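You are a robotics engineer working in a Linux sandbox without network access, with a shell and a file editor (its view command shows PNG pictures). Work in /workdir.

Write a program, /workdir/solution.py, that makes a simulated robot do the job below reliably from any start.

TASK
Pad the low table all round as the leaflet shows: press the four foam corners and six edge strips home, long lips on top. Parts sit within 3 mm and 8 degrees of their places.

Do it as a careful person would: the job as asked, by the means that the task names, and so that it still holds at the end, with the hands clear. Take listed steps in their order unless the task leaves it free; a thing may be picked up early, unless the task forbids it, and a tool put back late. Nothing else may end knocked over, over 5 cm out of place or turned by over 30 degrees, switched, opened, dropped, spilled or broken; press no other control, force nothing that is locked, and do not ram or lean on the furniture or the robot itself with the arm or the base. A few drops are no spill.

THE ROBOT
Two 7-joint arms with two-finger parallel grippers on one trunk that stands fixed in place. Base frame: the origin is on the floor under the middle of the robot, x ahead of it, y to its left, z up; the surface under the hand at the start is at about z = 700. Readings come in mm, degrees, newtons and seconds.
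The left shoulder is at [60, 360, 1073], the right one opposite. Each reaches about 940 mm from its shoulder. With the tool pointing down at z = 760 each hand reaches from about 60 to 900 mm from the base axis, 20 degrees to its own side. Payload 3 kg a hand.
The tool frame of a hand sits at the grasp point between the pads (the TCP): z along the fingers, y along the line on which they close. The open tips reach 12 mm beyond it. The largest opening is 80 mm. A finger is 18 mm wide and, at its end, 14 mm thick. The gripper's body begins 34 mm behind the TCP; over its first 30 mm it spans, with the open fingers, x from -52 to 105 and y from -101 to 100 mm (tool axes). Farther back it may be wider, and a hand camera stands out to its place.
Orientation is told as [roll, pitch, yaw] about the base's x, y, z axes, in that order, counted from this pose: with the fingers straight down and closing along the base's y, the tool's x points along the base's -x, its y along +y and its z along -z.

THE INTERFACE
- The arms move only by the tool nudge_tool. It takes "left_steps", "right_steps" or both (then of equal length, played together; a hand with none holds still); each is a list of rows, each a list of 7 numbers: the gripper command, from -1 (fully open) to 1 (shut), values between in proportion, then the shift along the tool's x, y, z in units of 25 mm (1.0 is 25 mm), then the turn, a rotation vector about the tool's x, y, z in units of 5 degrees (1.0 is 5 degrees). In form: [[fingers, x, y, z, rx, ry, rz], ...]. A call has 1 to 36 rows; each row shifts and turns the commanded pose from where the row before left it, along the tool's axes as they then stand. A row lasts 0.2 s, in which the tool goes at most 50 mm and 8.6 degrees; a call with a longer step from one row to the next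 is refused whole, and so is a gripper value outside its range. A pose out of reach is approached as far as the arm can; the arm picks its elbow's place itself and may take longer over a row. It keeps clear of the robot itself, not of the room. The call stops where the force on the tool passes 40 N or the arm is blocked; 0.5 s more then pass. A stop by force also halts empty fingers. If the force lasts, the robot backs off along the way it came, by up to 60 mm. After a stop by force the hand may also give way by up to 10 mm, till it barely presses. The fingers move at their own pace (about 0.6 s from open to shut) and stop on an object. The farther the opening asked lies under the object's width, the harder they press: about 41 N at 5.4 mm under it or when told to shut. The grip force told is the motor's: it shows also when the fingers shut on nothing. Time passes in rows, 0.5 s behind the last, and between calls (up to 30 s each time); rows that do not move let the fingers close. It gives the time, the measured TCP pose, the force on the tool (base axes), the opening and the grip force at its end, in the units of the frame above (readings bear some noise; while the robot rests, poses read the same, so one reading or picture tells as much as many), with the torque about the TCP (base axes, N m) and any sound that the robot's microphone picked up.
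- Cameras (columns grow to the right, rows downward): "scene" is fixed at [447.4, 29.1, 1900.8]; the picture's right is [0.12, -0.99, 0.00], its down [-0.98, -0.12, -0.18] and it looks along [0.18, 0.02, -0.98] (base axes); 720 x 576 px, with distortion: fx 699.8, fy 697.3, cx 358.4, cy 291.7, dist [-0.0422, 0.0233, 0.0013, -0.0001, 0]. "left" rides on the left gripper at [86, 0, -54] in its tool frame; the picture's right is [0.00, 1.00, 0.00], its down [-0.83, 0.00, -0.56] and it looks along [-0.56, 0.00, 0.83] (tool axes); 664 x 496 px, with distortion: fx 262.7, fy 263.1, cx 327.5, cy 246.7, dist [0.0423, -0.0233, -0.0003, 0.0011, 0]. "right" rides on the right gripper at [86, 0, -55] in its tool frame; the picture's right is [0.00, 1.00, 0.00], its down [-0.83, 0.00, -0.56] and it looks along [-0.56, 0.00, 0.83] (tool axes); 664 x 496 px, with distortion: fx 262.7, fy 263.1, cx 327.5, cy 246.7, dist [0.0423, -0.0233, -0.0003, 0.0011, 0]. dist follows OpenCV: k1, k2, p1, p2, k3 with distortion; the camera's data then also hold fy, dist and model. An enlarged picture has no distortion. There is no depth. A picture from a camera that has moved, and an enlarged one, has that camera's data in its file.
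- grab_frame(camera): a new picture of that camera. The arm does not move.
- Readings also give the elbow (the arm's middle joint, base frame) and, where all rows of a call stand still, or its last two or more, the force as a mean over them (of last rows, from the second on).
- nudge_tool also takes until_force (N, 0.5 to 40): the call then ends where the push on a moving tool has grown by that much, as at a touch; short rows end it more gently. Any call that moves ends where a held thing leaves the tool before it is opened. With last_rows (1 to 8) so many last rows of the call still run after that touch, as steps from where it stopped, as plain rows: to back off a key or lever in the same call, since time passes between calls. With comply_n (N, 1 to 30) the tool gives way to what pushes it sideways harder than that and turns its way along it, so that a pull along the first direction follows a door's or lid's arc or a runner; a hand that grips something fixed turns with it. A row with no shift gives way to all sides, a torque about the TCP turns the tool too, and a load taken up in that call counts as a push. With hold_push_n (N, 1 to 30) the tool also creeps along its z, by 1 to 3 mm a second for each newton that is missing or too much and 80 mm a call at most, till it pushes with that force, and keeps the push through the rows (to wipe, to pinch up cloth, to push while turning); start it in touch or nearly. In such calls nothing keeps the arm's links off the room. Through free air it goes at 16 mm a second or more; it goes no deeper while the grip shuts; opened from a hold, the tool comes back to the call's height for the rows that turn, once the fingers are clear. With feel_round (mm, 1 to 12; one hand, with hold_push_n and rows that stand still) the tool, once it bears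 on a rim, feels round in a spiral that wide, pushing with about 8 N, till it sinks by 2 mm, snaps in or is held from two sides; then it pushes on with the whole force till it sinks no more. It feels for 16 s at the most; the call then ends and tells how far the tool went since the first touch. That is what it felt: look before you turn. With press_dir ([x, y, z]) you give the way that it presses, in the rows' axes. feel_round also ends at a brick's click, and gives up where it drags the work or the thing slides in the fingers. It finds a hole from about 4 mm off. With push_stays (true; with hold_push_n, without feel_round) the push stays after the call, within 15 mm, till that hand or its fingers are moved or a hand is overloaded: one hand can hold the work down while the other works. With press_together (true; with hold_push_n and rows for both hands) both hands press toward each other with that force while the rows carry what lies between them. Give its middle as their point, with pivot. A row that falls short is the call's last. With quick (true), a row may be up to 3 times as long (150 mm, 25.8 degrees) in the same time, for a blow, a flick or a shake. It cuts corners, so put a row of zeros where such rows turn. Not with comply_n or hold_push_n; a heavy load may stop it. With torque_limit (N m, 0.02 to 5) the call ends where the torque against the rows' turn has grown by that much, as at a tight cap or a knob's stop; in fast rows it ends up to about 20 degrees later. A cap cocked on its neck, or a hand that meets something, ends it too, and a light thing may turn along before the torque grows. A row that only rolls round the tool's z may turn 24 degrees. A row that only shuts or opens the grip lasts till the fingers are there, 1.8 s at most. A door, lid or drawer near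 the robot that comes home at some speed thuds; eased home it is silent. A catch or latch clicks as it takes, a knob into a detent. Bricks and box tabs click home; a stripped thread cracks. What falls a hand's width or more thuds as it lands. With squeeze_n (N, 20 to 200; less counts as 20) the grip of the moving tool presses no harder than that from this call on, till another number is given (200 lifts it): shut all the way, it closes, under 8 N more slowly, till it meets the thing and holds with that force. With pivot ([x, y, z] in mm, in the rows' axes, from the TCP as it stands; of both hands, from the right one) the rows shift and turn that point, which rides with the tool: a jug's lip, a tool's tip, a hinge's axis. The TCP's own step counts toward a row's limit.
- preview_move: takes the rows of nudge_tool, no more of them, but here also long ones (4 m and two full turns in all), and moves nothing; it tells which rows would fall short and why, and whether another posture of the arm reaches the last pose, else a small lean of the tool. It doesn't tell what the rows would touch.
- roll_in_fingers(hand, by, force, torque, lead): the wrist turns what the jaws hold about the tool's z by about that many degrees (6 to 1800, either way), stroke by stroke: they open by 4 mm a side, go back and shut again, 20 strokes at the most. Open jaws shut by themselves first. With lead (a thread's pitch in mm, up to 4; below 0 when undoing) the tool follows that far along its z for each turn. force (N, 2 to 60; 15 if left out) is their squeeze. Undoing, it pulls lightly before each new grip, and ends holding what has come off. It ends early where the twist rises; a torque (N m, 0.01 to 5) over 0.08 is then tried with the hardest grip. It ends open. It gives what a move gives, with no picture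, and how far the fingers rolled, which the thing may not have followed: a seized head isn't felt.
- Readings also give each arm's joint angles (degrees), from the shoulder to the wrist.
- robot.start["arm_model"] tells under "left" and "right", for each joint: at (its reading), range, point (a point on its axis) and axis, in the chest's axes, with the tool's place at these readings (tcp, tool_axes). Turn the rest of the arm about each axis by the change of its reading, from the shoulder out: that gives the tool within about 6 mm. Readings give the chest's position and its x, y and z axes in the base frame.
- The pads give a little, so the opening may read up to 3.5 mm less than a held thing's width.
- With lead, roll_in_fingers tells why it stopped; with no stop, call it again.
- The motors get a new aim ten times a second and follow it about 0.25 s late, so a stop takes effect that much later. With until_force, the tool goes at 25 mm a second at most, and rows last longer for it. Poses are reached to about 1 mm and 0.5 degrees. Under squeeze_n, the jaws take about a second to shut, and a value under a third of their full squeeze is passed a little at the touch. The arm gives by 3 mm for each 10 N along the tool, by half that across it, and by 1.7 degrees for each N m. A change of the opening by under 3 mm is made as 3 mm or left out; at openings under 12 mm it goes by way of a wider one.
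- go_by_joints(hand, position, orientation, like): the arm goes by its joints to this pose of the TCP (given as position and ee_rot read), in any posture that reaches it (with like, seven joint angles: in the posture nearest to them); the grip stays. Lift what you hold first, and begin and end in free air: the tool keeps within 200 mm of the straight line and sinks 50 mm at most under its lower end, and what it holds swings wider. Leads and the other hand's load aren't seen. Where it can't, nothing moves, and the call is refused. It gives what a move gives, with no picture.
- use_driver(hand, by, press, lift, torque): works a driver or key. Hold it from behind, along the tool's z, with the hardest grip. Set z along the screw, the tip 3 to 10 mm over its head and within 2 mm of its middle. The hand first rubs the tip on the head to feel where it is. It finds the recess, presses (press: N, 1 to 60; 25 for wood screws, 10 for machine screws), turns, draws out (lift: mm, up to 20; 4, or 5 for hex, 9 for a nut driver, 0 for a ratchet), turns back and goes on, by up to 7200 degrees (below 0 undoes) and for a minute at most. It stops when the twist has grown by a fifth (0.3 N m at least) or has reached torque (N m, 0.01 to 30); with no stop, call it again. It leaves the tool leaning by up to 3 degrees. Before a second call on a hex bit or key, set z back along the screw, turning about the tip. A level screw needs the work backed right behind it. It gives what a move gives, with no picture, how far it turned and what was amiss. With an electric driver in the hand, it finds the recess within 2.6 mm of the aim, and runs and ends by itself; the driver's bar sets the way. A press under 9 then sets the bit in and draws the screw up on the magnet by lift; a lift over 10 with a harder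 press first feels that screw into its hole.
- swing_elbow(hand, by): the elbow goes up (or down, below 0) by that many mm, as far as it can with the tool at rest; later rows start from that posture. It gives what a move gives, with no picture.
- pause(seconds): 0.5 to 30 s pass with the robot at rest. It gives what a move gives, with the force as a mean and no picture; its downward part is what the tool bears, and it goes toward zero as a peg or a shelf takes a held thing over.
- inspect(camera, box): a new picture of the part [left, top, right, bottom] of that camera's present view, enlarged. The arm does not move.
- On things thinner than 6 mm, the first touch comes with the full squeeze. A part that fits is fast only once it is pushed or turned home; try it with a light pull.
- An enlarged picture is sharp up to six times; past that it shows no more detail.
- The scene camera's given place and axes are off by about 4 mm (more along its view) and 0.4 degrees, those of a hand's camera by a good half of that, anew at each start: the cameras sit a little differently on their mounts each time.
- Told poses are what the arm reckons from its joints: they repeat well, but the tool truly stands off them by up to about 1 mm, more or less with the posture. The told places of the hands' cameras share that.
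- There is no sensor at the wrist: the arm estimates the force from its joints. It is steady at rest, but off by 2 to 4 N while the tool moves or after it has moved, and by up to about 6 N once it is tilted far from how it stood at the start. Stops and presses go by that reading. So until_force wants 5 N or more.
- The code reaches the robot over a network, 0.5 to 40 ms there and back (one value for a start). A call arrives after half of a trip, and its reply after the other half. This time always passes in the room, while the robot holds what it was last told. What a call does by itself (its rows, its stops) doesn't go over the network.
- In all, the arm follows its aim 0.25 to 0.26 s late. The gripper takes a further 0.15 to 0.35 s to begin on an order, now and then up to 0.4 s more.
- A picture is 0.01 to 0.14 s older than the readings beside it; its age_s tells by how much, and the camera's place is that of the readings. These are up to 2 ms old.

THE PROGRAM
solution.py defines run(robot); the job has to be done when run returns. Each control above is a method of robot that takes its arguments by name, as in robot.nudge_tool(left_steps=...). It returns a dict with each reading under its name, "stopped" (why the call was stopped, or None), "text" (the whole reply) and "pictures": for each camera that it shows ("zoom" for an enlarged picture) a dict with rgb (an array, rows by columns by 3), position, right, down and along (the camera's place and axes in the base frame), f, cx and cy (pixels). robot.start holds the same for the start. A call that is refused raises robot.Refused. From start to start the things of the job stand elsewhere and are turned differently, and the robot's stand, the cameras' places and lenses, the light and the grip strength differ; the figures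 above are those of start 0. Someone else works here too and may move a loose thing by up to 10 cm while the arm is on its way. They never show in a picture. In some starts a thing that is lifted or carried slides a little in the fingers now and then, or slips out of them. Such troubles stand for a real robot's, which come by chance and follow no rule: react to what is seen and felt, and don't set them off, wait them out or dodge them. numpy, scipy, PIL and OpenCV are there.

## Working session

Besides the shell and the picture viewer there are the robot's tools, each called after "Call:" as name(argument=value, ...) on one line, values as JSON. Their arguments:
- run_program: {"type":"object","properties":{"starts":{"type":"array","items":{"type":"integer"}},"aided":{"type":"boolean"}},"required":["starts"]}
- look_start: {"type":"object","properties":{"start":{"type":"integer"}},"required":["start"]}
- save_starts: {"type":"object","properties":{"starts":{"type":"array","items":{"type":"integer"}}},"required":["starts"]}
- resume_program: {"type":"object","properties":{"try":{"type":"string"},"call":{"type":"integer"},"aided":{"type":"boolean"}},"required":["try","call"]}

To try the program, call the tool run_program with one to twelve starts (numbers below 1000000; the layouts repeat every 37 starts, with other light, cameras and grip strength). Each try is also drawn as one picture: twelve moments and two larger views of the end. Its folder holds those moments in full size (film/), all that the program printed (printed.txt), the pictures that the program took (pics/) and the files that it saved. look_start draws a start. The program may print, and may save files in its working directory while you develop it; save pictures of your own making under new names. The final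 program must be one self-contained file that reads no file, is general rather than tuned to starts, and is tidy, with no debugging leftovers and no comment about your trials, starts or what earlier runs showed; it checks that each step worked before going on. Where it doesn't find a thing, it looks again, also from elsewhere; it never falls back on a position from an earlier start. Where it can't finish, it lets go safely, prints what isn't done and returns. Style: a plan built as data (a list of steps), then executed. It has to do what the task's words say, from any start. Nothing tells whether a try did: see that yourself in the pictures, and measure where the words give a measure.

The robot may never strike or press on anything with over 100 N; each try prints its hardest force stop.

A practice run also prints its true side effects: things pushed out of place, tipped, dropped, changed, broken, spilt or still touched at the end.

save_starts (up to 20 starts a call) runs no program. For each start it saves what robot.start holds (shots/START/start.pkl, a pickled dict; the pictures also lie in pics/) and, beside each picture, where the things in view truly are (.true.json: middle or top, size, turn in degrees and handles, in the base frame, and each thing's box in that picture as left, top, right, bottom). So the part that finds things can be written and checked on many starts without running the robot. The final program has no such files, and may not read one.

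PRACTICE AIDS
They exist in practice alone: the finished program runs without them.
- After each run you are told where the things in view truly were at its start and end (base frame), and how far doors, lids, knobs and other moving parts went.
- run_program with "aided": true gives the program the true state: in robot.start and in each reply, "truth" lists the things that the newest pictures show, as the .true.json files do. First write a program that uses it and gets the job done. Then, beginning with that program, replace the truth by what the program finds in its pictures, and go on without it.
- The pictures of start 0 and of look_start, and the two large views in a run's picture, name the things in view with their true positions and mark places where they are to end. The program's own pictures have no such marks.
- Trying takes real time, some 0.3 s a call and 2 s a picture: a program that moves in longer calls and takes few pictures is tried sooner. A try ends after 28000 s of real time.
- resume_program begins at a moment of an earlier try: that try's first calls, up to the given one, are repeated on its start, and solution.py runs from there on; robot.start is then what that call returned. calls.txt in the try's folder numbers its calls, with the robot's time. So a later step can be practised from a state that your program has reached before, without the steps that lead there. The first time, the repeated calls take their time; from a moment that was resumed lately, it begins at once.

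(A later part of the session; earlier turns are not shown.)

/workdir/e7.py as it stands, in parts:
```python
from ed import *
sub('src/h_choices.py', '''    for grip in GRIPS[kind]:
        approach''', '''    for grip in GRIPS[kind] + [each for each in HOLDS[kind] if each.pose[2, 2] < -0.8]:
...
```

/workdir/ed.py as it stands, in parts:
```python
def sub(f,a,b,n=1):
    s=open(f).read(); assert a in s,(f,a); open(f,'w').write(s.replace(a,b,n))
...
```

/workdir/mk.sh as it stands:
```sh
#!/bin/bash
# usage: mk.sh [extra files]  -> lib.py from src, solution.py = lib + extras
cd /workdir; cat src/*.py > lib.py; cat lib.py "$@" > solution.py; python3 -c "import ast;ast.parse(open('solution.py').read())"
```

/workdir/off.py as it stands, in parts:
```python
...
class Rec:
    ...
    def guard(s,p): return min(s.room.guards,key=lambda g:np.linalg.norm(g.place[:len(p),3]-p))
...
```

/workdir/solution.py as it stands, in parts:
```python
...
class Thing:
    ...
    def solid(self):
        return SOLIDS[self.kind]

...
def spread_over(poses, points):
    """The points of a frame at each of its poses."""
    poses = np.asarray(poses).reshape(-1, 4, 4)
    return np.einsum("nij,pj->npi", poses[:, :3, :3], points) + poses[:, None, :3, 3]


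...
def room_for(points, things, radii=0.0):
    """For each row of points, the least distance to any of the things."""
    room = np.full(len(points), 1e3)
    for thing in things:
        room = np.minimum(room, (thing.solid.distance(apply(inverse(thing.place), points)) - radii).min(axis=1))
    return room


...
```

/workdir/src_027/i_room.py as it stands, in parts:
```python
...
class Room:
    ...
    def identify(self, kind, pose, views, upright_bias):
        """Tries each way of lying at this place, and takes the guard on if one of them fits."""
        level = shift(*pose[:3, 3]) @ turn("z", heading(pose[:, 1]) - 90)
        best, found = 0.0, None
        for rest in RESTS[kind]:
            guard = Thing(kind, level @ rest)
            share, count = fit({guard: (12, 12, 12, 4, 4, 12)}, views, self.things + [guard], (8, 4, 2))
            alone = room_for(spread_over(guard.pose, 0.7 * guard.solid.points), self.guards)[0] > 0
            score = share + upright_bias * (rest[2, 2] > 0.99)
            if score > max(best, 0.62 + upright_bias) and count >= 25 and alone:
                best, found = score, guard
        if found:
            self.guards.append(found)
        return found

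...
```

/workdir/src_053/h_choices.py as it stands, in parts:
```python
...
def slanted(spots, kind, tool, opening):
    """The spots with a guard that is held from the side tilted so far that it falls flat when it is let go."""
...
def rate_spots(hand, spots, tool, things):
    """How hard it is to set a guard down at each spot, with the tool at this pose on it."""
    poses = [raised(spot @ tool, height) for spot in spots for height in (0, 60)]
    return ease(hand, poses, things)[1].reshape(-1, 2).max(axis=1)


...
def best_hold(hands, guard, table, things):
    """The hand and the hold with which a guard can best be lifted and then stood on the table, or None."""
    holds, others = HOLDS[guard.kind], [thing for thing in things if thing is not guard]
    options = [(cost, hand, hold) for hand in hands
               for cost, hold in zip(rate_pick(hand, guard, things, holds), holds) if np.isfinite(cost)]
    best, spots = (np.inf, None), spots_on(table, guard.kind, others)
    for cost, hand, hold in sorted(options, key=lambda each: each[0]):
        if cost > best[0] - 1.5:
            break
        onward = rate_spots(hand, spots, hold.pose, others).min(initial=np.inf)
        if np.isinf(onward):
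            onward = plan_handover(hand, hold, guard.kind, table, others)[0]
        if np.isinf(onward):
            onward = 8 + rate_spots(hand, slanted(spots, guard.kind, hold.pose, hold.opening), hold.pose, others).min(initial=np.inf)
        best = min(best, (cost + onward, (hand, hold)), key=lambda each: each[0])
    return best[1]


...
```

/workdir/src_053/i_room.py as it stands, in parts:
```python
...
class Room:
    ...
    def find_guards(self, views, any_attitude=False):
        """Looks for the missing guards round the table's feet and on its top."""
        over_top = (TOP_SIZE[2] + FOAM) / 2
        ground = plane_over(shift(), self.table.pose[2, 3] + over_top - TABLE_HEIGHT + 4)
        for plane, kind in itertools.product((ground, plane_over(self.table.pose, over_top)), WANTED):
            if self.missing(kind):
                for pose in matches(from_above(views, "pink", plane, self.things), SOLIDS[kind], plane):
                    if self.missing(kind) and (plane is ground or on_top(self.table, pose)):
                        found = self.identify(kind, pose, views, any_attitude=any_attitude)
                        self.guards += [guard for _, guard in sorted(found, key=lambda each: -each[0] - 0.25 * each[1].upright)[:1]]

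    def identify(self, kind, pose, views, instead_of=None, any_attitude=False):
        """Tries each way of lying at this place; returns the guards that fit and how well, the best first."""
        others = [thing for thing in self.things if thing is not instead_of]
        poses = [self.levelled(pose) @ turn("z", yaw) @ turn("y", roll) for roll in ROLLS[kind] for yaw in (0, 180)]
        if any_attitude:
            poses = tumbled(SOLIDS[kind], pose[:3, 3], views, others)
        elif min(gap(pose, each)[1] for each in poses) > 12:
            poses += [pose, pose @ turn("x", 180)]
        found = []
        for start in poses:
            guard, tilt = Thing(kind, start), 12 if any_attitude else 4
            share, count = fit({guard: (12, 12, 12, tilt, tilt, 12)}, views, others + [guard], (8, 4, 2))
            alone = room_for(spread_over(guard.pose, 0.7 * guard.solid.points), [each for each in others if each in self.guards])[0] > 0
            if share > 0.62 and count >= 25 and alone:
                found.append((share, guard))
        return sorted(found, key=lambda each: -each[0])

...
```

```bash
cd /workdir && python3 - <<'E'
from ed import *
sub('src/h_choices.py', """            onward = 8 + rate_spots(hand, slanted(spots, guard.kind, hold.pose, hold.opening), hold.pose, others).min(initial=np.inf)
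""", """            leaning = slanted(spots, guard.kind, hold.pose, hold.opening)
            onward = 8 + rate_spots(hand, leaning, hold.pose, others).min(initial=np.inf)
""")
sub('src/i_room.py', """                        self.guards += [guard for _, guard in sorted(found, key=lambda each: -each[0] - 0.25 * each[1].upright)[:1]]
""", """                        if found:
                            self.guards.append(max(found, key=lambda each: each[0] + 0.25 * each[1].upright)[1])
""")
sub('src/i_room.py', """            alone = room_for(spread_over(guard.pose, 0.7 * guard.solid.points), [each for each in others if each in self.guards])[0] > 0
""", """            known = [each for each in others if each in self.guards]
            alone = room_for(spread_over(guard.pose, 0.7 * guard.solid.points), known)[0] > 0
""")
E
grep -n "leaning\|known" src/h_choices.py src/i_room.py; ./mk.sh; tail -25 solution.py; awk 'length>130' solution.py | wc -l; python3 -m pyflakes solution.py 2>&1 | head; rm -rf src_054; cp -r src src_054; cp solution.py final_054.py
```

```text
src/h_choices.py:168:            leaning = slanted(spots, guard.kind, hold.pose, hold.opening)
src/h_choices.py:169:            onward = 8 + rate_spots(hand, leaning, hold.pose, others).min(initial=np.inf)
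src/i_room.py:51:        known = self.table is not None
src/i_room.py:53:        if known and self.refit(self.table, views, (10, 10, 5, 3, 3, 5), (20, 10, 5, 3, 2)):
src/i_room.py:62:        self.table = self.table if known else None
src/i_room.py:89:            known = [each for each in others if each in self.guards]
src/i_room.py:90:            alone = room_for(spread_over(guard.pose, 0.7 * guard.solid.points), known)[0] > 0
        for hand in self.hands:
            self.park(hand)


def run(robot):
    job = Job(robot)
    plan = [("find the table and the guards", job.survey, ()),
            ("bring the table within reach", job.bring_within_reach, ()),
            *((f"press on {seat.name}", job.pad, (seat,)) for seat in job.seats),
            ("put the table back", job.put_table_back, ()),
            ("look the padding over", job.look_over, ()),
            ("take the hands away", job.withdraw, ())]
    for number, (what, step, arguments) in enumerate(plan):
        for attempt in range(ATTEMPTS):
            try:
                if attempt:
                    job.recover()
                step(*arguments)
                break
            except Trouble as trouble:
                print(f"{what}: {trouble}")
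        else:
            job.give_up()
            print("Not done:", "; ".join(what for what, *_ in plan[number:]))
            return
0
python3.13: No module named pyflakes
```

```bash
cd /workdir && sed -n 64,96p src/i_room.py; sed -n 155,174p src/h_choices.py
```

```text
    def find_guards(self, views, any_attitude=False):
        """Looks for the missing guards round the table's feet and on its top."""
        over_top = (TOP_SIZE[2] + FOAM) / 2
        ground = plane_over(shift(), self.table.pose[2, 3] + over_top - TABLE_HEIGHT + 4)
        for plane, kind in itertools.product((ground, plane_over(self.table.pose, over_top)), WANTED):
            if self.missing(kind):
                for pose in matches(from_above(views, "pink", plane, self.things), SOLIDS[kind], plane):
                    if self.missing(kind) and (plane is ground or on_top(self.table, pose)):
                        found = self.identify(kind, pose, views, any_attitude=any_attitude)
                        if found:
                            self.guards.append(max(found, key=lambda each: each[0] + 0.25 * each[1].upright)[1])

    def identify(self, kind, pose, views, instead_of=None, any_attitude=False):
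        """Tries each way of lying at this place; returns the guards that fit and how well, the best first."""
        others = [thing for thing in self.things if thing is not instead_of]
        poses = [self.levelled(pose) @ turn("z", yaw) @ turn("y", roll) for roll in ROLLS[kind] for yaw in (0, 180)]
        if any_attitude:
            poses = tumbled(SOLIDS[kind], pose[:3, 3], views, others)
        elif min(gap(pose, each)[1] for each in poses) > 12:
            poses += [pose, pose @ turn("x", 180)]
        found = []
        for start in poses:
            guard, tilt = Thing(kind, start), 12 if any_attitude else 4
            share, count = fit({guard: (12, 12, 12, tilt, tilt, 12)}, views, others + [guard], (8, 4, 2))
            known = [each for each in others if each in self.guards]
            alone = room_for(spread_over(guard.pose, 0.7 * guard.solid.points), known)[0] > 0
            if share > 0.62 and count >= 25 and alone:
                found.append((share, guard))
        return sorted(found, key=lambda each: -each[0])

    def turn_strips_alike(self):
        """From afar a strip hardly shows where it is open; until a closer look it counts as lying like most."""
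def best_hold(hands, guard, table, things):
    """The hand and the hold with which a guard can best be lifted and then stood on the table, or None."""
    holds, others = HOLDS[guard.kind], [thing for thing in things if thing is not guard]
    options = [(cost, hand, hold) for hand in hands
               for cost, hold in zip(rate_pick(hand, guard, things, holds), holds) if np.isfinite(cost)]
    best, spots = (np.inf, None), spots_on(table, guard.kind, others)
    for cost, hand, hold in sorted(options, key=lambda each: each[0]):
        if cost > best[0] - 1.5:
            break
        onward = rate_spots(hand, spots, hold.pose, others).min(initial=np.inf)
        if np.isinf(onward):
            onward = plan_handover(hand, hold, guard.kind, table, others)[0]
        if np.isinf(onward):
            leaning = slanted(spots, guard.kind, hold.pose, hold.opening)
            onward = 8 + rate_spots(hand, leaning, hold.pose, others).min(initial=np.inf)
        best = min(best, (cost + onward, (hand, hold)), key=lambda each: each[0])
    return best[1]


def floor_under(guard):
```

Call:
run_program(starts=[300,303,306,309,312,315,318,321,324,327,330,333], aided=false)

```text
start 300: the program ran to its end; ended at 936 s after 741 calls; force stops 0; side effects: none; picture: runs/054_start300/film.png
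truly, at the start (base frame, mm): low table middle [546.0, 28.0, 780.0], turned 170.0 degrees; foam corner piece middle [568.0, 305.0, 732.0], turned 41.0 degrees; foam corner piece middle [567.0, -256.0, 732.0], turned 44.0 degrees; foam corner piece middle [567.0, -354.0, 732.0], turned 47.0 degrees; foam corner piece middle [566.0, 399.0, 732.0], turned 50.0 degrees; foam edge strip middle [661.0, 365.0, 732.0], turned -88.0 degrees; foam edge strip middle [661.0, -305.0, 732.0], turned -93.0 degrees; foam edge strip middle [733.0, 365.0, 732.0], turned -91.0 degrees; foam edge strip middle [733.0, -305.0, 732.0], turned -88.0 degrees; foam edge strip middle [805.0, 365.0, 732.0], turned -93.0 degrees; foam edge strip middle [805.0, -305.0, 732.0], turned -91.0 degrees; sponge middle [522.0, -485.0, 716.0]
truly, at the end (base frame, mm): low table middle [553.0, 24.0, 780.0], turned -166.0 degrees; foam corner piece middle [349.0, 87.0, 837.0], turned -121.0 degrees; foam corner piece middle [750.0, -41.0, 857.0], turned 59.0 degrees; foam corner piece middle [400.0, -126.0, 837.0], turned -31.0 degrees; foam corner piece middle [698.0, 172.0, 857.0], turned 149.0 degrees; foam edge strip middle [734.0, 67.0, 858.0], turned 104.0 degrees; foam edge strip middle [646.0, -77.0, 851.0], turned 14.0 degrees; foam edge strip middle [590.0, 156.0, 851.0], turned -166.0 degrees; foam edge strip middle [509.0, -110.0, 843.0], turned 14.0 degrees; foam edge strip middle [453.0, 123.0, 843.0], turned -166.0 degrees; foam edge strip middle [365.0, -21.0, 837.0], turned -76.0 degrees; spray bottle trigger middle [783.0, -731.0, 925.0], turned to -0.0 degrees (shut 0.0, open 20.0); sponge middle [522.0, -485.0, 716.0]; spare corner guard middle [559.0, -589.0, 719.0], turned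 -134.0 degrees; guard tray middle [605.0, -645.0, 717.0], turned -90.0 degrees; spray bottle middle [790.0, -695.0, 835.0], turned 80.0 degrees
truly, parts that move: spray bottle trigger turns from 0 (shut) to 20 (open) degrees: -0 at the start, -0 to -0 on the way, -0 at the end
press on the other corner of the second long side: the corner is not where it was

start 303: the program ran to its end; ended at 1347 s after 1098 calls; force stops 0; side effects: none; picture: runs/054_start303/film.png
truly, at the start (base frame, mm): low table middle [609.0, -53.0, 780.0], turned -18.0 degrees; foam corner piece middle [618.0, 255.0, 732.0], turned 41.0 degrees; foam corner piece middle [617.0, -306.0, 732.0], turned 44.0 degrees; foam corner piece middle [617.0, -404.0, 732.0], turned 47.0 degrees; foam corner piece middle [616.0, 349.0, 732.0], turned 50.0 degrees; foam edge strip middle [711.0, 315.0, 732.0], turned -88.0 degrees; foam edge strip middle [711.0, -355.0, 732.0], turned -93.0 degrees; foam edge strip middle [783.0, 315.0, 732.0], turned -91.0 degrees; foam edge strip middle [783.0, -355.0, 732.0], turned -88.0 degrees; foam edge strip middle [855.0, 315.0, 732.0], turned -93.0 degrees; foam edge strip middle [855.0, -355.0, 732.0], turned -91.0 degrees; sponge middle [572.0, -535.0, 716.0]
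truly, at the end (base frame, mm): low table middle [608.0, -53.0, 780.0], turned -18.0 degrees; foam corner piece middle [467.0, 108.0, 837.0], turned -153.0 degrees; foam corner piece middle [399.0, -100.0, 837.0], turned -63.0 degrees; foam corner piece middle [741.0, -212.0, 857.0], turned 27.0 degrees; foam corner piece middle [809.0, -4.0, 857.0], turned 117.0 degrees; foam edge strip middle [424.0, 7.0, 837.0], turned -108.0 degrees; foam edge strip middle [634.0, -187.0, 851.0], turned -18.0 degrees; foam edge strip middle [708.0, 40.0, 851.0], turned 162.0 degrees; foam edge strip middle [500.0, -144.0, 843.0], turned -18.0 degrees; foam edge strip middle [574.0, 83.0, 843.0], turned 162.0 degrees; foam edge strip middle [784.0, -111.0, 858.0], turned 72.0 degrees; sponge middle [572.0, -535.0, 716.0]; spare corner guard middle [609.0, -639.0, 719.0], turned -134.0 degrees; guard tray middle [655.0, -695.0, 717.0], turned -90.0 degrees
truly, parts that move: spray bottle trigger turns from 0 (shut) to 20 (open) degrees: -0 at the start, -0 to -0 on the way, -0 at the end
press on the strip of one short side: the strip has slid in the fingers
press on the strip of one short side: go_by_joints was refused: it found no way there; nothing moved

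start 306: the program ran to its end; ended at 3728 s after 2236 calls; force stops 2, the hardest at 41 N; side effects: none; picture: runs/054_start306/film.png
truly, at the start (base frame, mm): low table middle [650.0, 153.0, 780.0], turned -8.0 degrees; foam corner piece middle [668.0, 455.0, 732.0], turned 41.0 degrees; foam corner piece middle [667.0, -106.0, 732.0], turned 44.0 degrees; foam corner piece middle [667.0, -204.0, 732.0], turned 47.0 degrees; foam corner piece middle [666.0, 549.0, 732.0], turned 50.0 degrees; foam edge strip middle [761.0, 515.0, 732.0], turned -88.0 degrees; foam edge strip middle [761.0, -155.0, 732.0], turned -93.0 degrees; foam edge strip middle [833.0, 515.0, 732.0], turned -91.0 degrees; foam edge strip middle [833.0, -155.0, 732.0], turned -88.0 degrees; foam edge strip middle [905.0, 514.0, 732.0], turned -93.0 degrees; foam edge strip middle [905.0, -155.0, 732.0], turned -91.0 degrees; sponge middle [622.0, -335.0, 716.0]
truly, at the end (base frame, mm): low table middle [649.0, 152.0, 780.0], turned -8.0 degrees; foam corner piece middle [838.0, 237.0, 857.0], turned 127.0 degrees; foam corner piece middle [809.0, 20.0, 857.0], turned 37.0 degrees; foam corner piece middle [452.0, 68.0, 837.0], turned -53.0 degrees; foam corner piece middle [482.0, 286.0, 837.0], turned -143.0 degrees; foam edge strip middle [833.0, 127.0, 858.0], turned 82.0 degrees; foam edge strip middle [699.0, 25.0, 851.0], turned -8.0 degrees; foam edge strip middle [592.0, 281.0, 843.0], turned 172.0 degrees; foam edge strip middle [560.0, 44.0, 843.0], turned -8.0 degrees; foam edge strip middle [457.0, 178.0, 837.0], turned -98.0 degrees; foam edge strip middle [731.0, 262.0, 851.0], turned 172.0 degrees; spray bottle trigger middle [884.0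, -581.0, 925.0], turned to -0.0 degrees (shut 0.0, open 20.0); spare corner guard middle [659.0, -439.0, 719.0], turned -134.0 degrees; guard tray middle [705.0, -495.0, 717.0], turned -90.0 degrees; sponge middle [622.0, -335.0, 716.0]; spare corner guard middle [752.0, -553.0, 719.0], turned 44.0 degrees
truly, parts that move: spray bottle trigger turns from 0 (shut) to 20 (open) degrees: -0 at the start, -0 to -0 on the way, -0 at the end
bring the table within reach: stopped in row 8 (right hand): the force on the tool changed by as much as was asked; the commanded pose now lies on the row's line, as far along as the tool got
press on the strip of the other short side: the strip is not in the fingers
press on the strip of the other short side: the strip is not in the fingers
press on one strip of the second long side: the strip is not in the fingers
press on one strip of the second long side: stopped in row 9 (left hand): the force on the tool passed its limit at 41 N (the readings are from after the stop); the commanded pose is now the measured one
press on one strip of the second long side: stopped in row 10 (left hand): the arm was blocked (hand on something outside); the commanded pose is now the measured one
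press on one strip of the second long side: the strip is not in the fingers
one strip of the second long side: the strip is not in the fingers
press on one strip of the second long side: the strip has come off the edge
one strip of the second long side: the table has moved
press on one strip of the second long side: the strip has slid in the fingers
one strip of the second long side: the table has moved
press on one strip of the second long side: the strip has slid in the fingers
one strip of the second long side: the strip is not in the fingers
press on one strip of the second long side: the strip has come off the edge
press on one strip of the second long side: the strip is not in the fingers
press on one strip of the second long side: the strip is not where it was
press on the other strip of the second long side: the strip is not where it was

start 309: the program ran to its end; ended at 1060 s after 794 calls; force stops 0; side effects: none; picture: runs/054_start309/film.png
truly, at the start (base frame, mm): low table middle [577.0, 43.0, 780.0], turned 171.0 degrees; foam corner piece middle [568.0, 305.0, 732.0], turned 41.0 degrees; foam corner piece middle [567.0, -256.0, 732.0], turned 44.0 degrees; foam corner piece middle [567.0, -354.0, 732.0], turned 47.0 degrees; foam corner piece middle [566.0, 399.0, 732.0], turned 50.0 degrees; foam edge strip middle [661.0, 365.0, 732.0], turned -88.0 degrees; foam edge strip middle [661.0, -305.0, 732.0], turned -93.0 degrees; foam edge strip middle [733.0, 365.0, 732.0], turned -91.0 degrees; foam edge strip middle [733.0, -305.0, 732.0], turned -88.0 degrees; foam edge strip middle [805.0, 365.0, 732.0], turned -93.0 degrees; foam edge strip middle [805.0, -305.0, 732.0], turned -91.0 degrees; dark work board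 middle [785.0, 30.0, 707.0], turned -90.0 degrees
truly, at the end (base frame, mm): low table middle [551.0, 47.0, 780.0], turned -166.0 degrees; foam corner piece middle [346.0, 108.0, 837.0], turned -121.0 degrees; foam corner piece middle [400.0, -104.0, 837.0], turned -31.0 degrees; foam corner piece middle [749.0, -16.0, 857.0], turned 59.0 degrees; foam corner piece middle [695.0, 197.0, 857.0], turned 149.0 degrees; foam edge strip middle [732.0, 93.0, 858.0], turned 104.0 degrees; foam edge strip middle [645.0, -52.0, 851.0], turned 14.0 degrees; foam edge strip middle [587.0, 179.0, 851.0], turned -166.0 degrees; foam edge strip middle [509.0, -87.0, 843.0], turned 14.0 degrees; foam edge strip middle [450.0, 145.0, 843.0], turned -166.0 degrees; foam edge strip middle [364.0, 0.0, 837.0], turned -76.0 degrees; spray bottle trigger middle [783.0, -731.0, 925.0], turned to -0.0 degrees (shut 0.0, open 20.0); sponge middle [522.0, -485.0, 716.0]; spare corner guard middle [559.0, -589.0, 719.0], turned -134.0 degrees; guard tray middle [605.0, -645.0, 717.0], turned -90.0 degrees; spray bottle middle [790.0, -695.0, 835.0], turned 80.0 degrees
truly, parts that move: spray bottle trigger turns from 0 (shut) to 20 (open) degrees: -0 at the start, -0 to -0 on the way, -0 at the end
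press on one strip of the first long side: the table is not where it was

start 312: the program ran to its end; ended at 1063 s after 826 calls; force stops 0; side effects: none; picture: runs/054_start312/film.png
truly, at the start (base frame, mm): low table middle [560.0, 87.0, 780.0], turned -16.0 degrees; foam corner piece middle [568.0, 355.0, 732.0], turned 41.0 degrees; foam corner piece middle [567.0, -206.0, 732.0], turned 44.0 degrees; foam corner piece middle [567.0, -304.0, 732.0], turned 47.0 degrees; foam corner piece middle [566.0, 449.0, 732.0], turned 50.0 degrees; foam edge strip middle [661.0, 415.0, 732.0], turned -88.0 degrees; foam edge strip middle [661.0, -255.0, 732.0], turned -93.0 degrees; foam edge strip middle [733.0, 415.0, 732.0], turned -91.0 degrees; foam edge strip middle [733.0, -255.0, 732.0], turned -88.0 degrees; foam edge strip middle [805.0, 415.0, 732.0], turned -93.0 degrees; foam edge strip middle [805.0, -255.0, 732.0], turned -91.0 degrees; sponge middle [522.0, -435.0, 716.0]
truly, at the end (base frame, mm): low table middle [569.0, 48.0, 780.0], turned 7.0 degrees; foam corner piece middle [730.0, 180.0, 857.0], turned 142.0 degrees; foam corner piece middle [758.0, -38.0, 857.0], turned 52.0 degrees; foam corner piece middle [401.0, -84.0, 837.0], turned -38.0 degrees; foam corner piece middle [373.0, 134.0, 837.0], turned -128.0 degrees; foam edge strip middle [753.0, 72.0, 858.0], turned 97.0 degrees; foam edge strip middle [650.0, -61.0, 851.0], turned 7.0 degrees; foam edge strip middle [620.0, 175.0, 851.0], turned -173.0 degrees; foam edge strip middle [511.0, -79.0, 843.0], turned 7.0 degrees; foam edge strip middle [480.0, 157.0, 843.0], turned -173.0 degrees; foam edge strip middle [377.0, 24.0, 837.0], turned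 -83.0 degrees; spray bottle trigger middle [784.0, -681.0, 925.0], turned to -0.0 degrees (shut 0.0, open 20.0); spare corner guard middle [559.0, -539.0, 719.0], turned -134.0 degrees; sponge middle [522.0, -435.0, 716.0]; guard tray middle [605.0, -595.0, 717.0], turned -90.0 degrees; spray bottle middle [790.0, -645.0, 835.0], turned 80.0 degrees
truly, parts that move: spray bottle trigger turns from 0 (shut) to 20 (open) degrees: -0 at the start, -0 to -0 on the way, -0 at the end
find the table and the guards: the left camera does not see its own fingers
find the table and the guards: the left camera does not see its own fingers
find the table and the guards: the left camera does not see its own fingers

start 315: the program ran to its end; ended at 941 s after 729 calls; force stops 0; side effects: none; picture: runs/054_start315/film.png
truly, at the start (base frame, mm): low table middle [556.0, 26.0, 780.0], turned 160.0 degrees; foam corner piece middle [568.0, 305.0, 732.0], turned 41.0 degrees; foam corner piece middle [567.0, -256.0, 732.0], turned 44.0 degrees; foam corner piece middle [567.0, -354.0, 732.0], turned 47.0 degrees; foam corner piece middle [566.0, 399.0, 732.0], turned 50.0 degrees; foam edge strip middle [661.0, 365.0, 732.0], turned -88.0 degrees; foam edge strip middle [661.0, -305.0, 732.0], turned -93.0 degrees; foam edge strip middle [733.0, 365.0, 732.0], turned -91.0 degrees; foam edge strip middle [733.0, -305.0, 732.0], turned -88.0 degrees; foam edge strip middle [805.0, 365.0, 732.0], turned -93.0 degrees; foam edge strip middle [805.0, -305.0, 732.0], turned -91.0 degrees; sponge middle [522.0, -485.0, 716.0]
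truly, at the end (base frame, mm): low table middle [557.0, 19.0, 780.0], turned -178.0 degrees; foam corner piece middle [370.0, 122.0, 837.0], turned -133.0 degrees; foam corner piece middle [738.0, -84.0, 857.0], turned 47.0 degrees; foam corner piece middle [378.0, -98.0, 837.0], turned -43.0 degrees; foam corner piece middle [729.0, 135.0, 857.0], turned 137.0 degrees; foam edge strip middle [743.0, 26.0, 858.0], turned 92.0 degrees; foam edge strip middle [628.0, -98.0, 851.0], turned 2.0 degrees; foam edge strip middle [619.0, 141.0, 851.0], turned -178.0 degrees; foam edge strip middle [488.0, -103.0, 843.0], turned 2.0 degrees; foam edge strip middle [479.0, 135.0, 843.0], turned -178.0 degrees; foam edge strip middle [364.0, 12.0, 837.0], turned -88.0 degrees; sponge middle [522.0, -485.0, 716.0]; spare corner guard middle [559.0, -589.0, 719.0], turned -134.0 degrees; guard tray middle [605.0, -645.0, 717.0], turned -90.0 degrees; spray bottle middle [790.0, -695.0, 835.0], turned 80.0 degrees; spare corner guard middle [652.0, -703.0, 719.0], turned 44.0 degrees
truly, parts that move: spray bottle trigger turns from 0 (shut) to 20 (open) degrees: -0 at the start, -0 to -0 on the way, -0 at the end
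press on one corner of the second long side: stopped in row 5 (left hand): the held thing left the tool; the commanded pose is now the measured one

start 318: the program ran to its end; ended at 904 s after 745 calls; force stops 0; side effects: none; picture: runs/054_start318/film.png
truly, at the start (base frame, mm): low table middle [547.0, 56.0, 780.0], turned 18.0 degrees; foam corner piece middle [568.0, 305.0, 732.0], turned 41.0 degrees; foam corner piece middle [567.0, -256.0, 732.0], turned 44.0 degrees; foam corner piece middle [567.0, -354.0, 732.0], turned 47.0 degrees; foam corner piece middle [566.0, 399.0, 732.0], turned 50.0 degrees; foam edge strip middle [661.0, 365.0, 732.0], turned -88.0 degrees; foam edge strip middle [661.0, -305.0, 732.0], turned -93.0 degrees; foam edge strip middle [733.0, 365.0, 732.0], turned -91.0 degrees; foam edge strip middle [733.0, -305.0, 732.0], turned -88.0 degrees; foam edge strip middle [805.0, 365.0, 732.0], turned -93.0 degrees; foam edge strip middle [805.0, -305.0, 732.0], turned -91.0 degrees; sponge middle [522.0, -485.0, 716.0]
truly, at the end (base frame, mm): low table middle [548.0, 53.0, 780.0], turned 19.0 degrees; foam corner piece middle [679.0, 214.0, 857.0], turned 154.0 degrees; foam corner piece middle [750.0, 6.0, 857.0], turned 64.0 degrees; foam corner piece middle [409.0, -110.0, 837.0], turned -26.0 degrees; foam corner piece middle [339.0, 98.0, 837.0], turned -116.0 degrees; foam edge strip middle [724.0, 113.0, 858.0], turned 109.0 degrees; foam edge strip middle [649.0, -38.0, 851.0], turned 19.0 degrees; foam edge strip middle [573.0, 188.0, 851.0], turned -161.0 degrees; foam edge strip middle [516.0, -84.0, 843.0], turned 19.0 degrees; foam edge strip middle [439.0, 143.0, 843.0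], turned -161.0 degrees; foam edge strip middle [365.0, -9.0, 837.0], turned -71.0 degrees; sponge middle [522.0, -485.0, 716.0]; spare corner guard middle [559.0, -589.0, 719.0], turned -134.0 degrees; guard tray middle [605.0, -645.0, 717.0], turned -90.0 degrees; spray bottle middle [790.0, -695.0, 835.0], turned 80.0 degrees; spare corner guard middle [652.0, -703.0, 719.0], turned 44.0 degrees
truly, parts that move: spray bottle trigger turns from 0 (shut) to 20 (open) degrees: -0 at the start, -0 to -0 on the way, -0 at the end
press on the other corner of the first long side: stopped in row 16 (right hand): the held thing left the tool; the commanded pose is now the measured one

start 321: the program ran to its end; ended at 1025 s after 795 calls; force stops 0; side effects: none; picture: runs/054_start321/film.png
truly, at the start (base frame, mm): low table middle [661.0, 76.0, 788.0], turned 150.0 degrees; foam corner piece middle [618.0, 355.0, 732.0], turned 41.0 degrees; foam corner piece middle [617.0, -206.0, 732.0], turned 44.0 degrees; foam corner piece middle [617.0, -304.0, 732.0], turned 47.0 degrees; foam corner piece middle [616.0, 449.0, 732.0], turned 50.0 degrees; foam edge strip middle [711.0, 415.0, 732.0], turned -88.0 degrees; foam edge strip middle [711.0, -255.0, 732.0], turned -93.0 degrees; foam edge strip middle [783.0, 415.0, 732.0], turned -91.0 degrees; foam edge strip middle [783.0, -255.0, 732.0], turned -88.0 degrees; foam edge strip middle [855.0, 415.0, 732.0], turned -93.0 degrees; foam edge strip middle [855.0, -255.0, 732.0], turned -91.0 degrees; sponge middle [572.0, -435.0, 716.0]
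truly, at the end (base frame, mm): low table middle [506.0, -33.0, 779.0], turned 114.0 degrees; foam corner piece middle [527.0, 174.0, 855.0], turned 159.0 degrees; foam corner piece middle [473.0, -244.0, 838.0], turned -21.0 degrees; foam corner piece middle [673.0, -156.0, 857.0], turned 69.0 degrees; foam corner piece middle [327.0, 86.0, 836.0], turned -111.0 degrees; foam edge strip middle [423.0, 139.0, 845.0], turned -156.0 degrees; foam edge strip middle [420.0, -148.0, 836.0], turned -66.0 degrees; foam edge strip middle [637.0, -51.0, 857.0], turned 114.0 degrees; foam edge strip middle [363.0, -19.0, 835.0], turned -66.0 degrees; foam edge strip middle [580.0, 78.0, 856.0], turned 114.0 degrees; foam edge strip middle [577.0, -209.0, 847.0], turned 24.0 degrees; spare corner guard middle [609.0, -539.0, 719.0], turned -134.0 degrees; sponge middle [572.0, -435.0, 716.0]; guard tray middle [655.0, -595.0, 717.0], turned -90.0 degrees; spare corner guard middle [702.0, -653.0, 719.0], turned 44.0 degrees; spray bottle middle [840.0, -645.0, 835.0], turned 80.0 degrees
truly, parts that move: spray bottle trigger turns from 0 (shut) to 20 (open) degrees: -0 at the start, -0 to -0 on the way, -0 at the end
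press on the other corner of the first long side: the corner is not where it was
put the table back: the hands cannot carry the table there
put the table back: the hands cannot carry the table there
put the table back: the hands cannot carry the table there
put the table back: the hands cannot carry the table there
put the table back: the hands cannot carry the table there
put the table back: the hands cannot carry the table there
put the table back: the hands cannot carry the table there
put the table back: the hands cannot carry the table there
put the table back: the hands cannot carry the table there
put the table back: the hands cannot carry the table there
put the table back: the hands cannot carry the table there
put the table back: the hands cannot carry the table there
Not done: put the table back; look the padding over; take the hands away

start 324: the program ran to its end; ended at 1973 s after 1340 calls; force stops 1, the hardest at 46 N; side effects: none; picture: runs/054_start324/film.png
truly, at the start (base frame, mm): low table middle [570.0, 72.0, 781.0], turned 85.0 degrees; foam corner piece middle [618.0, 355.0, 732.0], turned 41.0 degrees; foam corner piece middle [617.0, -206.0, 732.0], turned 44.0 degrees; foam corner piece middle [617.0, -304.0, 732.0], turned 47.0 degrees; foam corner piece middle [616.0, 449.0, 732.0], turned 50.0 degrees; foam edge strip middle [711.0, 415.0, 732.0], turned -88.0 degrees; foam edge strip middle [711.0, -255.0, 732.0], turned -93.0 degrees; foam edge strip middle [783.0, 415.0, 732.0], turned -91.0 degrees; foam edge strip middle [783.0, -255.0, 732.0], turned -88.0 degrees; foam edge strip middle [855.0, 415.0, 732.0], turned -93.0 degrees; foam edge strip middle [855.0, -255.0, 732.0], turned -91.0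 degrees
truly, at the end (base frame, mm): low table middle [563.0, 72.0, 781.0], turned 85.0 degrees; foam corner piece middle [681.0, 242.0, 858.0], turned 129.0 degrees; foam corner piece middle [430.0, -96.0, 837.0], turned -51.0 degrees; foam corner piece middle [647.0, -117.0, 861.0], turned 40.0 degrees; foam corner piece middle [464.0, 262.0, 835.0], turned -140.0 degrees; foam edge strip middle [681.0, 132.0, 860.0], turned 85.0 degrees; foam edge strip middle [574.0, 262.0, 846.0], turned 175.0 degrees; foam edge strip middle [667.0, -8.0, 861.0], turned 85.0 degrees; foam edge strip middle [538.0, -116.0, 849.0], turned -5.0 degrees; foam edge strip middle [431.0, 14.0, 835.0], turned -95.0 degrees; foam edge strip middle [444.0, 154.0, 834.0], turned -95.0 degrees; spare corner guard middle [609.0, -539.0, 719.0], turned -134.0 degrees; sponge middle [572.0, -435.0, 716.0]; guard tray middle [655.0, -595.0, 717.0], turned -90.0 degrees; spare corner guard middle [702.0, -653.0, 719.0], turned 44.0 degrees; spray bottle middle [840.0, -645.0, 835.0], turned 80.0 degrees
truly, parts that move: spray bottle trigger turns from 0 (shut) to 20 (open) degrees: -0 at the start, -0 to -0 on the way, -0 at the end
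one strip of the first long side: the table has moved
press on one strip of the first long side: the strip is not in the fingers
press on the other strip of the second long side: the table is not where it was
press on the other strip of the second long side: stopped in row 6 (right hand): the held thing left the tool; the commanded pose is now the measured one
press on the other strip of the second long side: the strip is not in the fingers
press on the other strip of the second long side: the strip has come off the edge
press on the other strip of the second long side: the hands have not met the table's edges

start 327: the program ran to its end; ended at 1042 s after 771 calls; force stops 0; side effects: none; picture: runs/054_start327/film.png
truly, at the start (base frame, mm): low table middle [655.0, 149.0, 788.0], turned -168.0 degrees; foam corner piece middle [618.0, 405.0, 732.0], turned 41.0 degrees; foam corner piece middle [617.0, -156.0, 732.0], turned 44.0 degrees; foam corner piece middle [617.0, -254.0, 732.0], turned 47.0 degrees; foam corner piece middle [616.0, 499.0, 732.0], turned 50.0 degrees; foam edge strip middle [711.0, 465.0, 732.0], turned -88.0 degrees; foam edge strip middle [711.0, -205.0, 732.0], turned -93.0 degrees; foam edge strip middle [783.0, 465.0, 732.0], turned -91.0 degrees; foam edge strip middle [783.0, -205.0, 732.0], turned -88.0 degrees; foam edge strip middle [855.0, 465.0, 732.0], turned -93.0 degrees; foam edge strip middle [855.0, -205.0, 732.0], turned -91.0 degrees; sponge middle [572.0, -385.0, 716.0]
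truly, at the end (base frame, mm): low table middle [656.0, 148.0, 788.0], turned -169.0 degrees; foam corner piece middle [811.0, 291.0, 855.0], turned 146.0 degrees; foam corner piece middle [458.0, 220.0, 855.0], turned -124.0 degrees; foam corner piece middle [501.0, 5.0, 855.0], turned -34.0 degrees; foam corner piece middle [855.0, 76.0, 855.0], turned 56.0 degrees; foam edge strip middle [564.0, 251.0, 855.0], turned -169.0 degrees; foam edge strip middle [611.0, 17.0, 855.0], turned 11.0 degrees; foam edge strip middle [842.0, 185.0, 855.0], turned 101.0 degrees; foam edge strip middle [470.0, 110.0, 855.0], turned -79.0 degrees; foam edge strip middle [702.0, 279.0, 855.0], turned -169.0 degrees; foam edge strip middle [749.0, 45.0, 855.0], turned 11.0 degrees; spray bottle trigger middle [834.0, -631.0, 925.0], turned to -0.0 degrees (shut 0.0, open 20.0); spare corner guard middle [609.0, -489.0, 719.0], turned -134.0 degrees; sponge middle [572.0, -385.0, 716.0]; guard tray middle [655.0, -545.0, 717.0], turned -90.0 degrees; spare corner guard middle [702.0, -603.0, 719.0], turned 44.0 degrees
truly, parts that move: spray bottle trigger turns from 0 (shut) to 20 (open) degrees: -0 at the start, -0 to -0 on the way, -0 at the end

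start 330: the program ran to its end; ended at 1045 s after 820 calls; force stops 0; side effects: none; picture: runs/054_start330/film.png
truly, at the start (base frame, mm): low table middle [668.0, 37.0, 788.0], turned -3.0 degrees; foam corner piece middle [568.0, 355.0, 732.0], turned 41.0 degrees; foam corner piece middle [567.0, -206.0, 732.0], turned 44.0 degrees; foam corner piece middle [567.0, -304.0, 732.0], turned 47.0 degrees; foam corner piece middle [566.0, 449.0, 732.0], turned 50.0 degrees; foam edge strip middle [661.0, 415.0, 732.0], turned -88.0 degrees; foam edge strip middle [661.0, -255.0, 732.0], turned -93.0 degrees; foam edge strip middle [733.0, 415.0, 732.0], turned -91.0 degrees; foam edge strip middle [733.0, -255.0, 732.0], turned -88.0 degrees; foam edge strip middle [805.0, 415.0, 732.0], turned -93.0 degrees; foam edge strip middle [805.0, -255.0, 732.0], turned -91.0 degrees; sponge middle [522.0, -435.0, 716.0]
truly, at the end (base frame, mm): low table middle [670.0, 37.0, 788.0], turned -3.0 degrees; foam corner piece middle [497.0, 157.0, 855.0], turned -138.0 degrees; foam corner piece middle [484.0, -62.0, 855.0], turned -48.0 degrees; foam corner piece middle [843.0, -83.0, 855.0], turned 42.0 degrees; foam corner piece middle [856.0, 136.0, 855.0], turned 132.0 degrees; foam edge strip middle [860.0, 26.0, 855.0], turned 87.0 degrees; foam edge strip middle [733.0, -87.0, 855.0], turned -3.0 degrees; foam edge strip middle [747.0, 152.0, 855.0], turned 177.0 degrees; foam edge strip middle [592.0, -78.0, 855.0], turned -3.0 degrees; foam edge strip middle [607.0, 160.0, 855.0], turned 177.0 degrees; foam edge strip middle [480.0, 48.0, 855.0], turned -93.0 degrees; spare corner guard middle [559.0, -539.0, 719.0], turned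 -134.0 degrees; sponge middle [522.0, -435.0, 716.0]; guard tray middle [605.0, -595.0, 717.0], turned -90.0 degrees; spray bottle middle [790.0, -645.0, 835.0], turned 80.0 degrees; spare corner guard middle [652.0, -653.0, 719.0], turned 44.0 degrees
truly, parts that move: spray bottle trigger turns from 0 (shut) to 20 (open) degrees: -0 at the start, -0 to -0 on the way, -0 at the end
press on the other corner of the first long side: the corner is not where it was

start 333: the program ran to its end; ended at 1196 s after 924 calls; force stops 0; side effects: none; picture: runs/054_start333/film.png
truly, at the start (base frame, mm): low table middle [609.0, 77.0, 780.0], turned -1.0 degrees; foam corner piece middle [618.0, 355.0, 732.0], turned 41.0 degrees; foam corner piece middle [617.0, -206.0, 732.0], turned 44.0 degrees; foam corner piece middle [617.0, -304.0, 732.0], turned 47.0 degrees; foam corner piece middle [616.0, 449.0, 732.0], turned 50.0 degrees; foam edge strip middle [711.0, 415.0, 732.0], turned -88.0 degrees; foam edge strip middle [711.0, -255.0, 732.0], turned -93.0 degrees; foam edge strip middle [783.0, 415.0, 732.0], turned -91.0 degrees; foam edge strip middle [783.0, -255.0, 732.0], turned -88.0 degrees; foam edge strip middle [855.0, 415.0, 732.0], turned -93.0 degrees; foam edge strip middle [855.0, -255.0, 732.0], turned -91.0 degrees; sponge middle [572.0, -435.0, 716.0]
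truly, at the end (base frame, mm): low table middle [585.0, 71.0, 780.0], turned 22.0 degrees; foam corner piece middle [705.0, 239.0, 857.0], turned 157.0 degrees; foam corner piece middle [457.0, -101.0, 837.0], turned -23.0 degrees; foam corner piece middle [789.0, 37.0, 857.0], turned 68.0 degrees; foam corner piece middle [373.0, 102.0, 837.0], turned -112.0 degrees; foam edge strip middle [601.0, 206.0, 851.0], turned -158.0 degrees; foam edge strip middle [692.0, -14.0, 851.0], turned 22.0 degrees; foam edge strip middle [470.0, 153.0, 843.0], turned -158.0 degrees; foam edge strip middle [562.0, -68.0, 843.0], turned 22.0 degrees; foam edge strip middle [756.0, 142.0, 858.0], turned 112.0 degrees; foam edge strip middle [406.0, -3.0, 837.0], turned -68.0 degrees; spare corner guard middle [609.0, -539.0, 719.0], turned -134.0 degrees; sponge middle [572.0, -435.0, 716.0]; guard tray middle [655.0, -595.0, 717.0], turned -90.0 degrees; spare corner guard middle [702.0, -653.0, 719.0], turned 44.0 degrees; spray bottle middle [840.0, -645.0, 835.0], turned 80.0 degrees
truly, parts that move: spray bottle trigger turns from 0 (shut) to 20 (open) degrees: -0 at the start, -0 to -0 on the way, -0 at the end
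one strip of the second long side: the table has moved
one strip of the second long side: the table has moved
press on one strip of the second long side: the strip does not go onto the edge
```

```bash
cd /workdir && cat res.py | head -50; ls runs/054_start321 | head -20; cmp solution.py final_054.py && echo same
```

```text
"""usage: res.py run look script  -> solution.py that restores the job's state at that look and runs script's test(job)"""
import sys, pickle, base64, subprocess, re
run, n, script = sys.argv[1], int(sys.argv[2]), sys.argv[3]
R = {r['n']: r for r in pickle.load(open(f'runs/{run}/rec.pkl', 'rb'))}
r = R[max(k for k in R if k <= n)]
first = next(iter(R.values()))['reading']
state = dict(r, reading=None, model=first['arm_model'], n=n)
def plain(x):
    import numpy as np
    if isinstance(x, np.ndarray): return ('A', x.tolist())
    if isinstance(x, np.generic): return x.item()
    if isinstance(x, dict): return {k: plain(v) for k, v in x.items()}
    if isinstance(x, (list, tuple)): return [plain(v) for v in x]
    return x
open('restore.py', 'w').write(f'''
def unplain(x):
    if isinstance(x, tuple): return np.array(x[1])
    if isinstance(x, dict): return {{k: unplain(v) for k, v in x.items()}}
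    if isinstance(x, list): return [unplain(v) for v in x]
    return x
STATE = unplain({plain(state)!r})
def restored(robot):
    robot.start['arm_model'] = STATE['model']
    job = Job(robot); room = job.room; H = {{h.name: h for h in job.hands}}; T = STATE['things']; job.body.n = STATE['n']
    JOB.append(job)
    for k, (p, c) in STATE['cams'].items(): room.cameras[H[k]].pose, room.cameras[H[k]].cast = p, c
    room.table = Thing('table', T[0][1])
    room.guards = [Thing(k, p, {{'table': room.table, **H}}.get(c), w and (Grip(*(w + [w[1] + 14])[:3], 0) if isinstance(w, list) else Grip(inverse(p), w, 0))) for k, p, c, w in T[2:] if k != 'leaflet']
    room.fixtures = [Thing(k, p) for k, p, c, w in T[2:] if k == 'leaflet']
    for g in room.carried_by(room.table): job.filled[min(job.seats, key=lambda s: gap(s.pose, g.pose)[0])] = g
    job.home = STATE.get('home', room.table.pose)
    for h in job.hands:
        held = room.carried_by(h)
        h.asked = STATE['asked'][h.name] if 'asked' in STATE else held[0].width - 6.5 if held else h.opening
        h.squeezing = bool(held)
    return job
def run(robot):
    try: test(restored(robot))
    except Exception: log(traceback.format_exc()); raise
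    finally: pickle.dump(REC, open('rec.pkl', 'wb'))
''')
subprocess.run(['./mk.sh', 'hook.py', 'restore.py', script])
calls.txt
film
film.png
pics
printed.txt
solution.py
same
```

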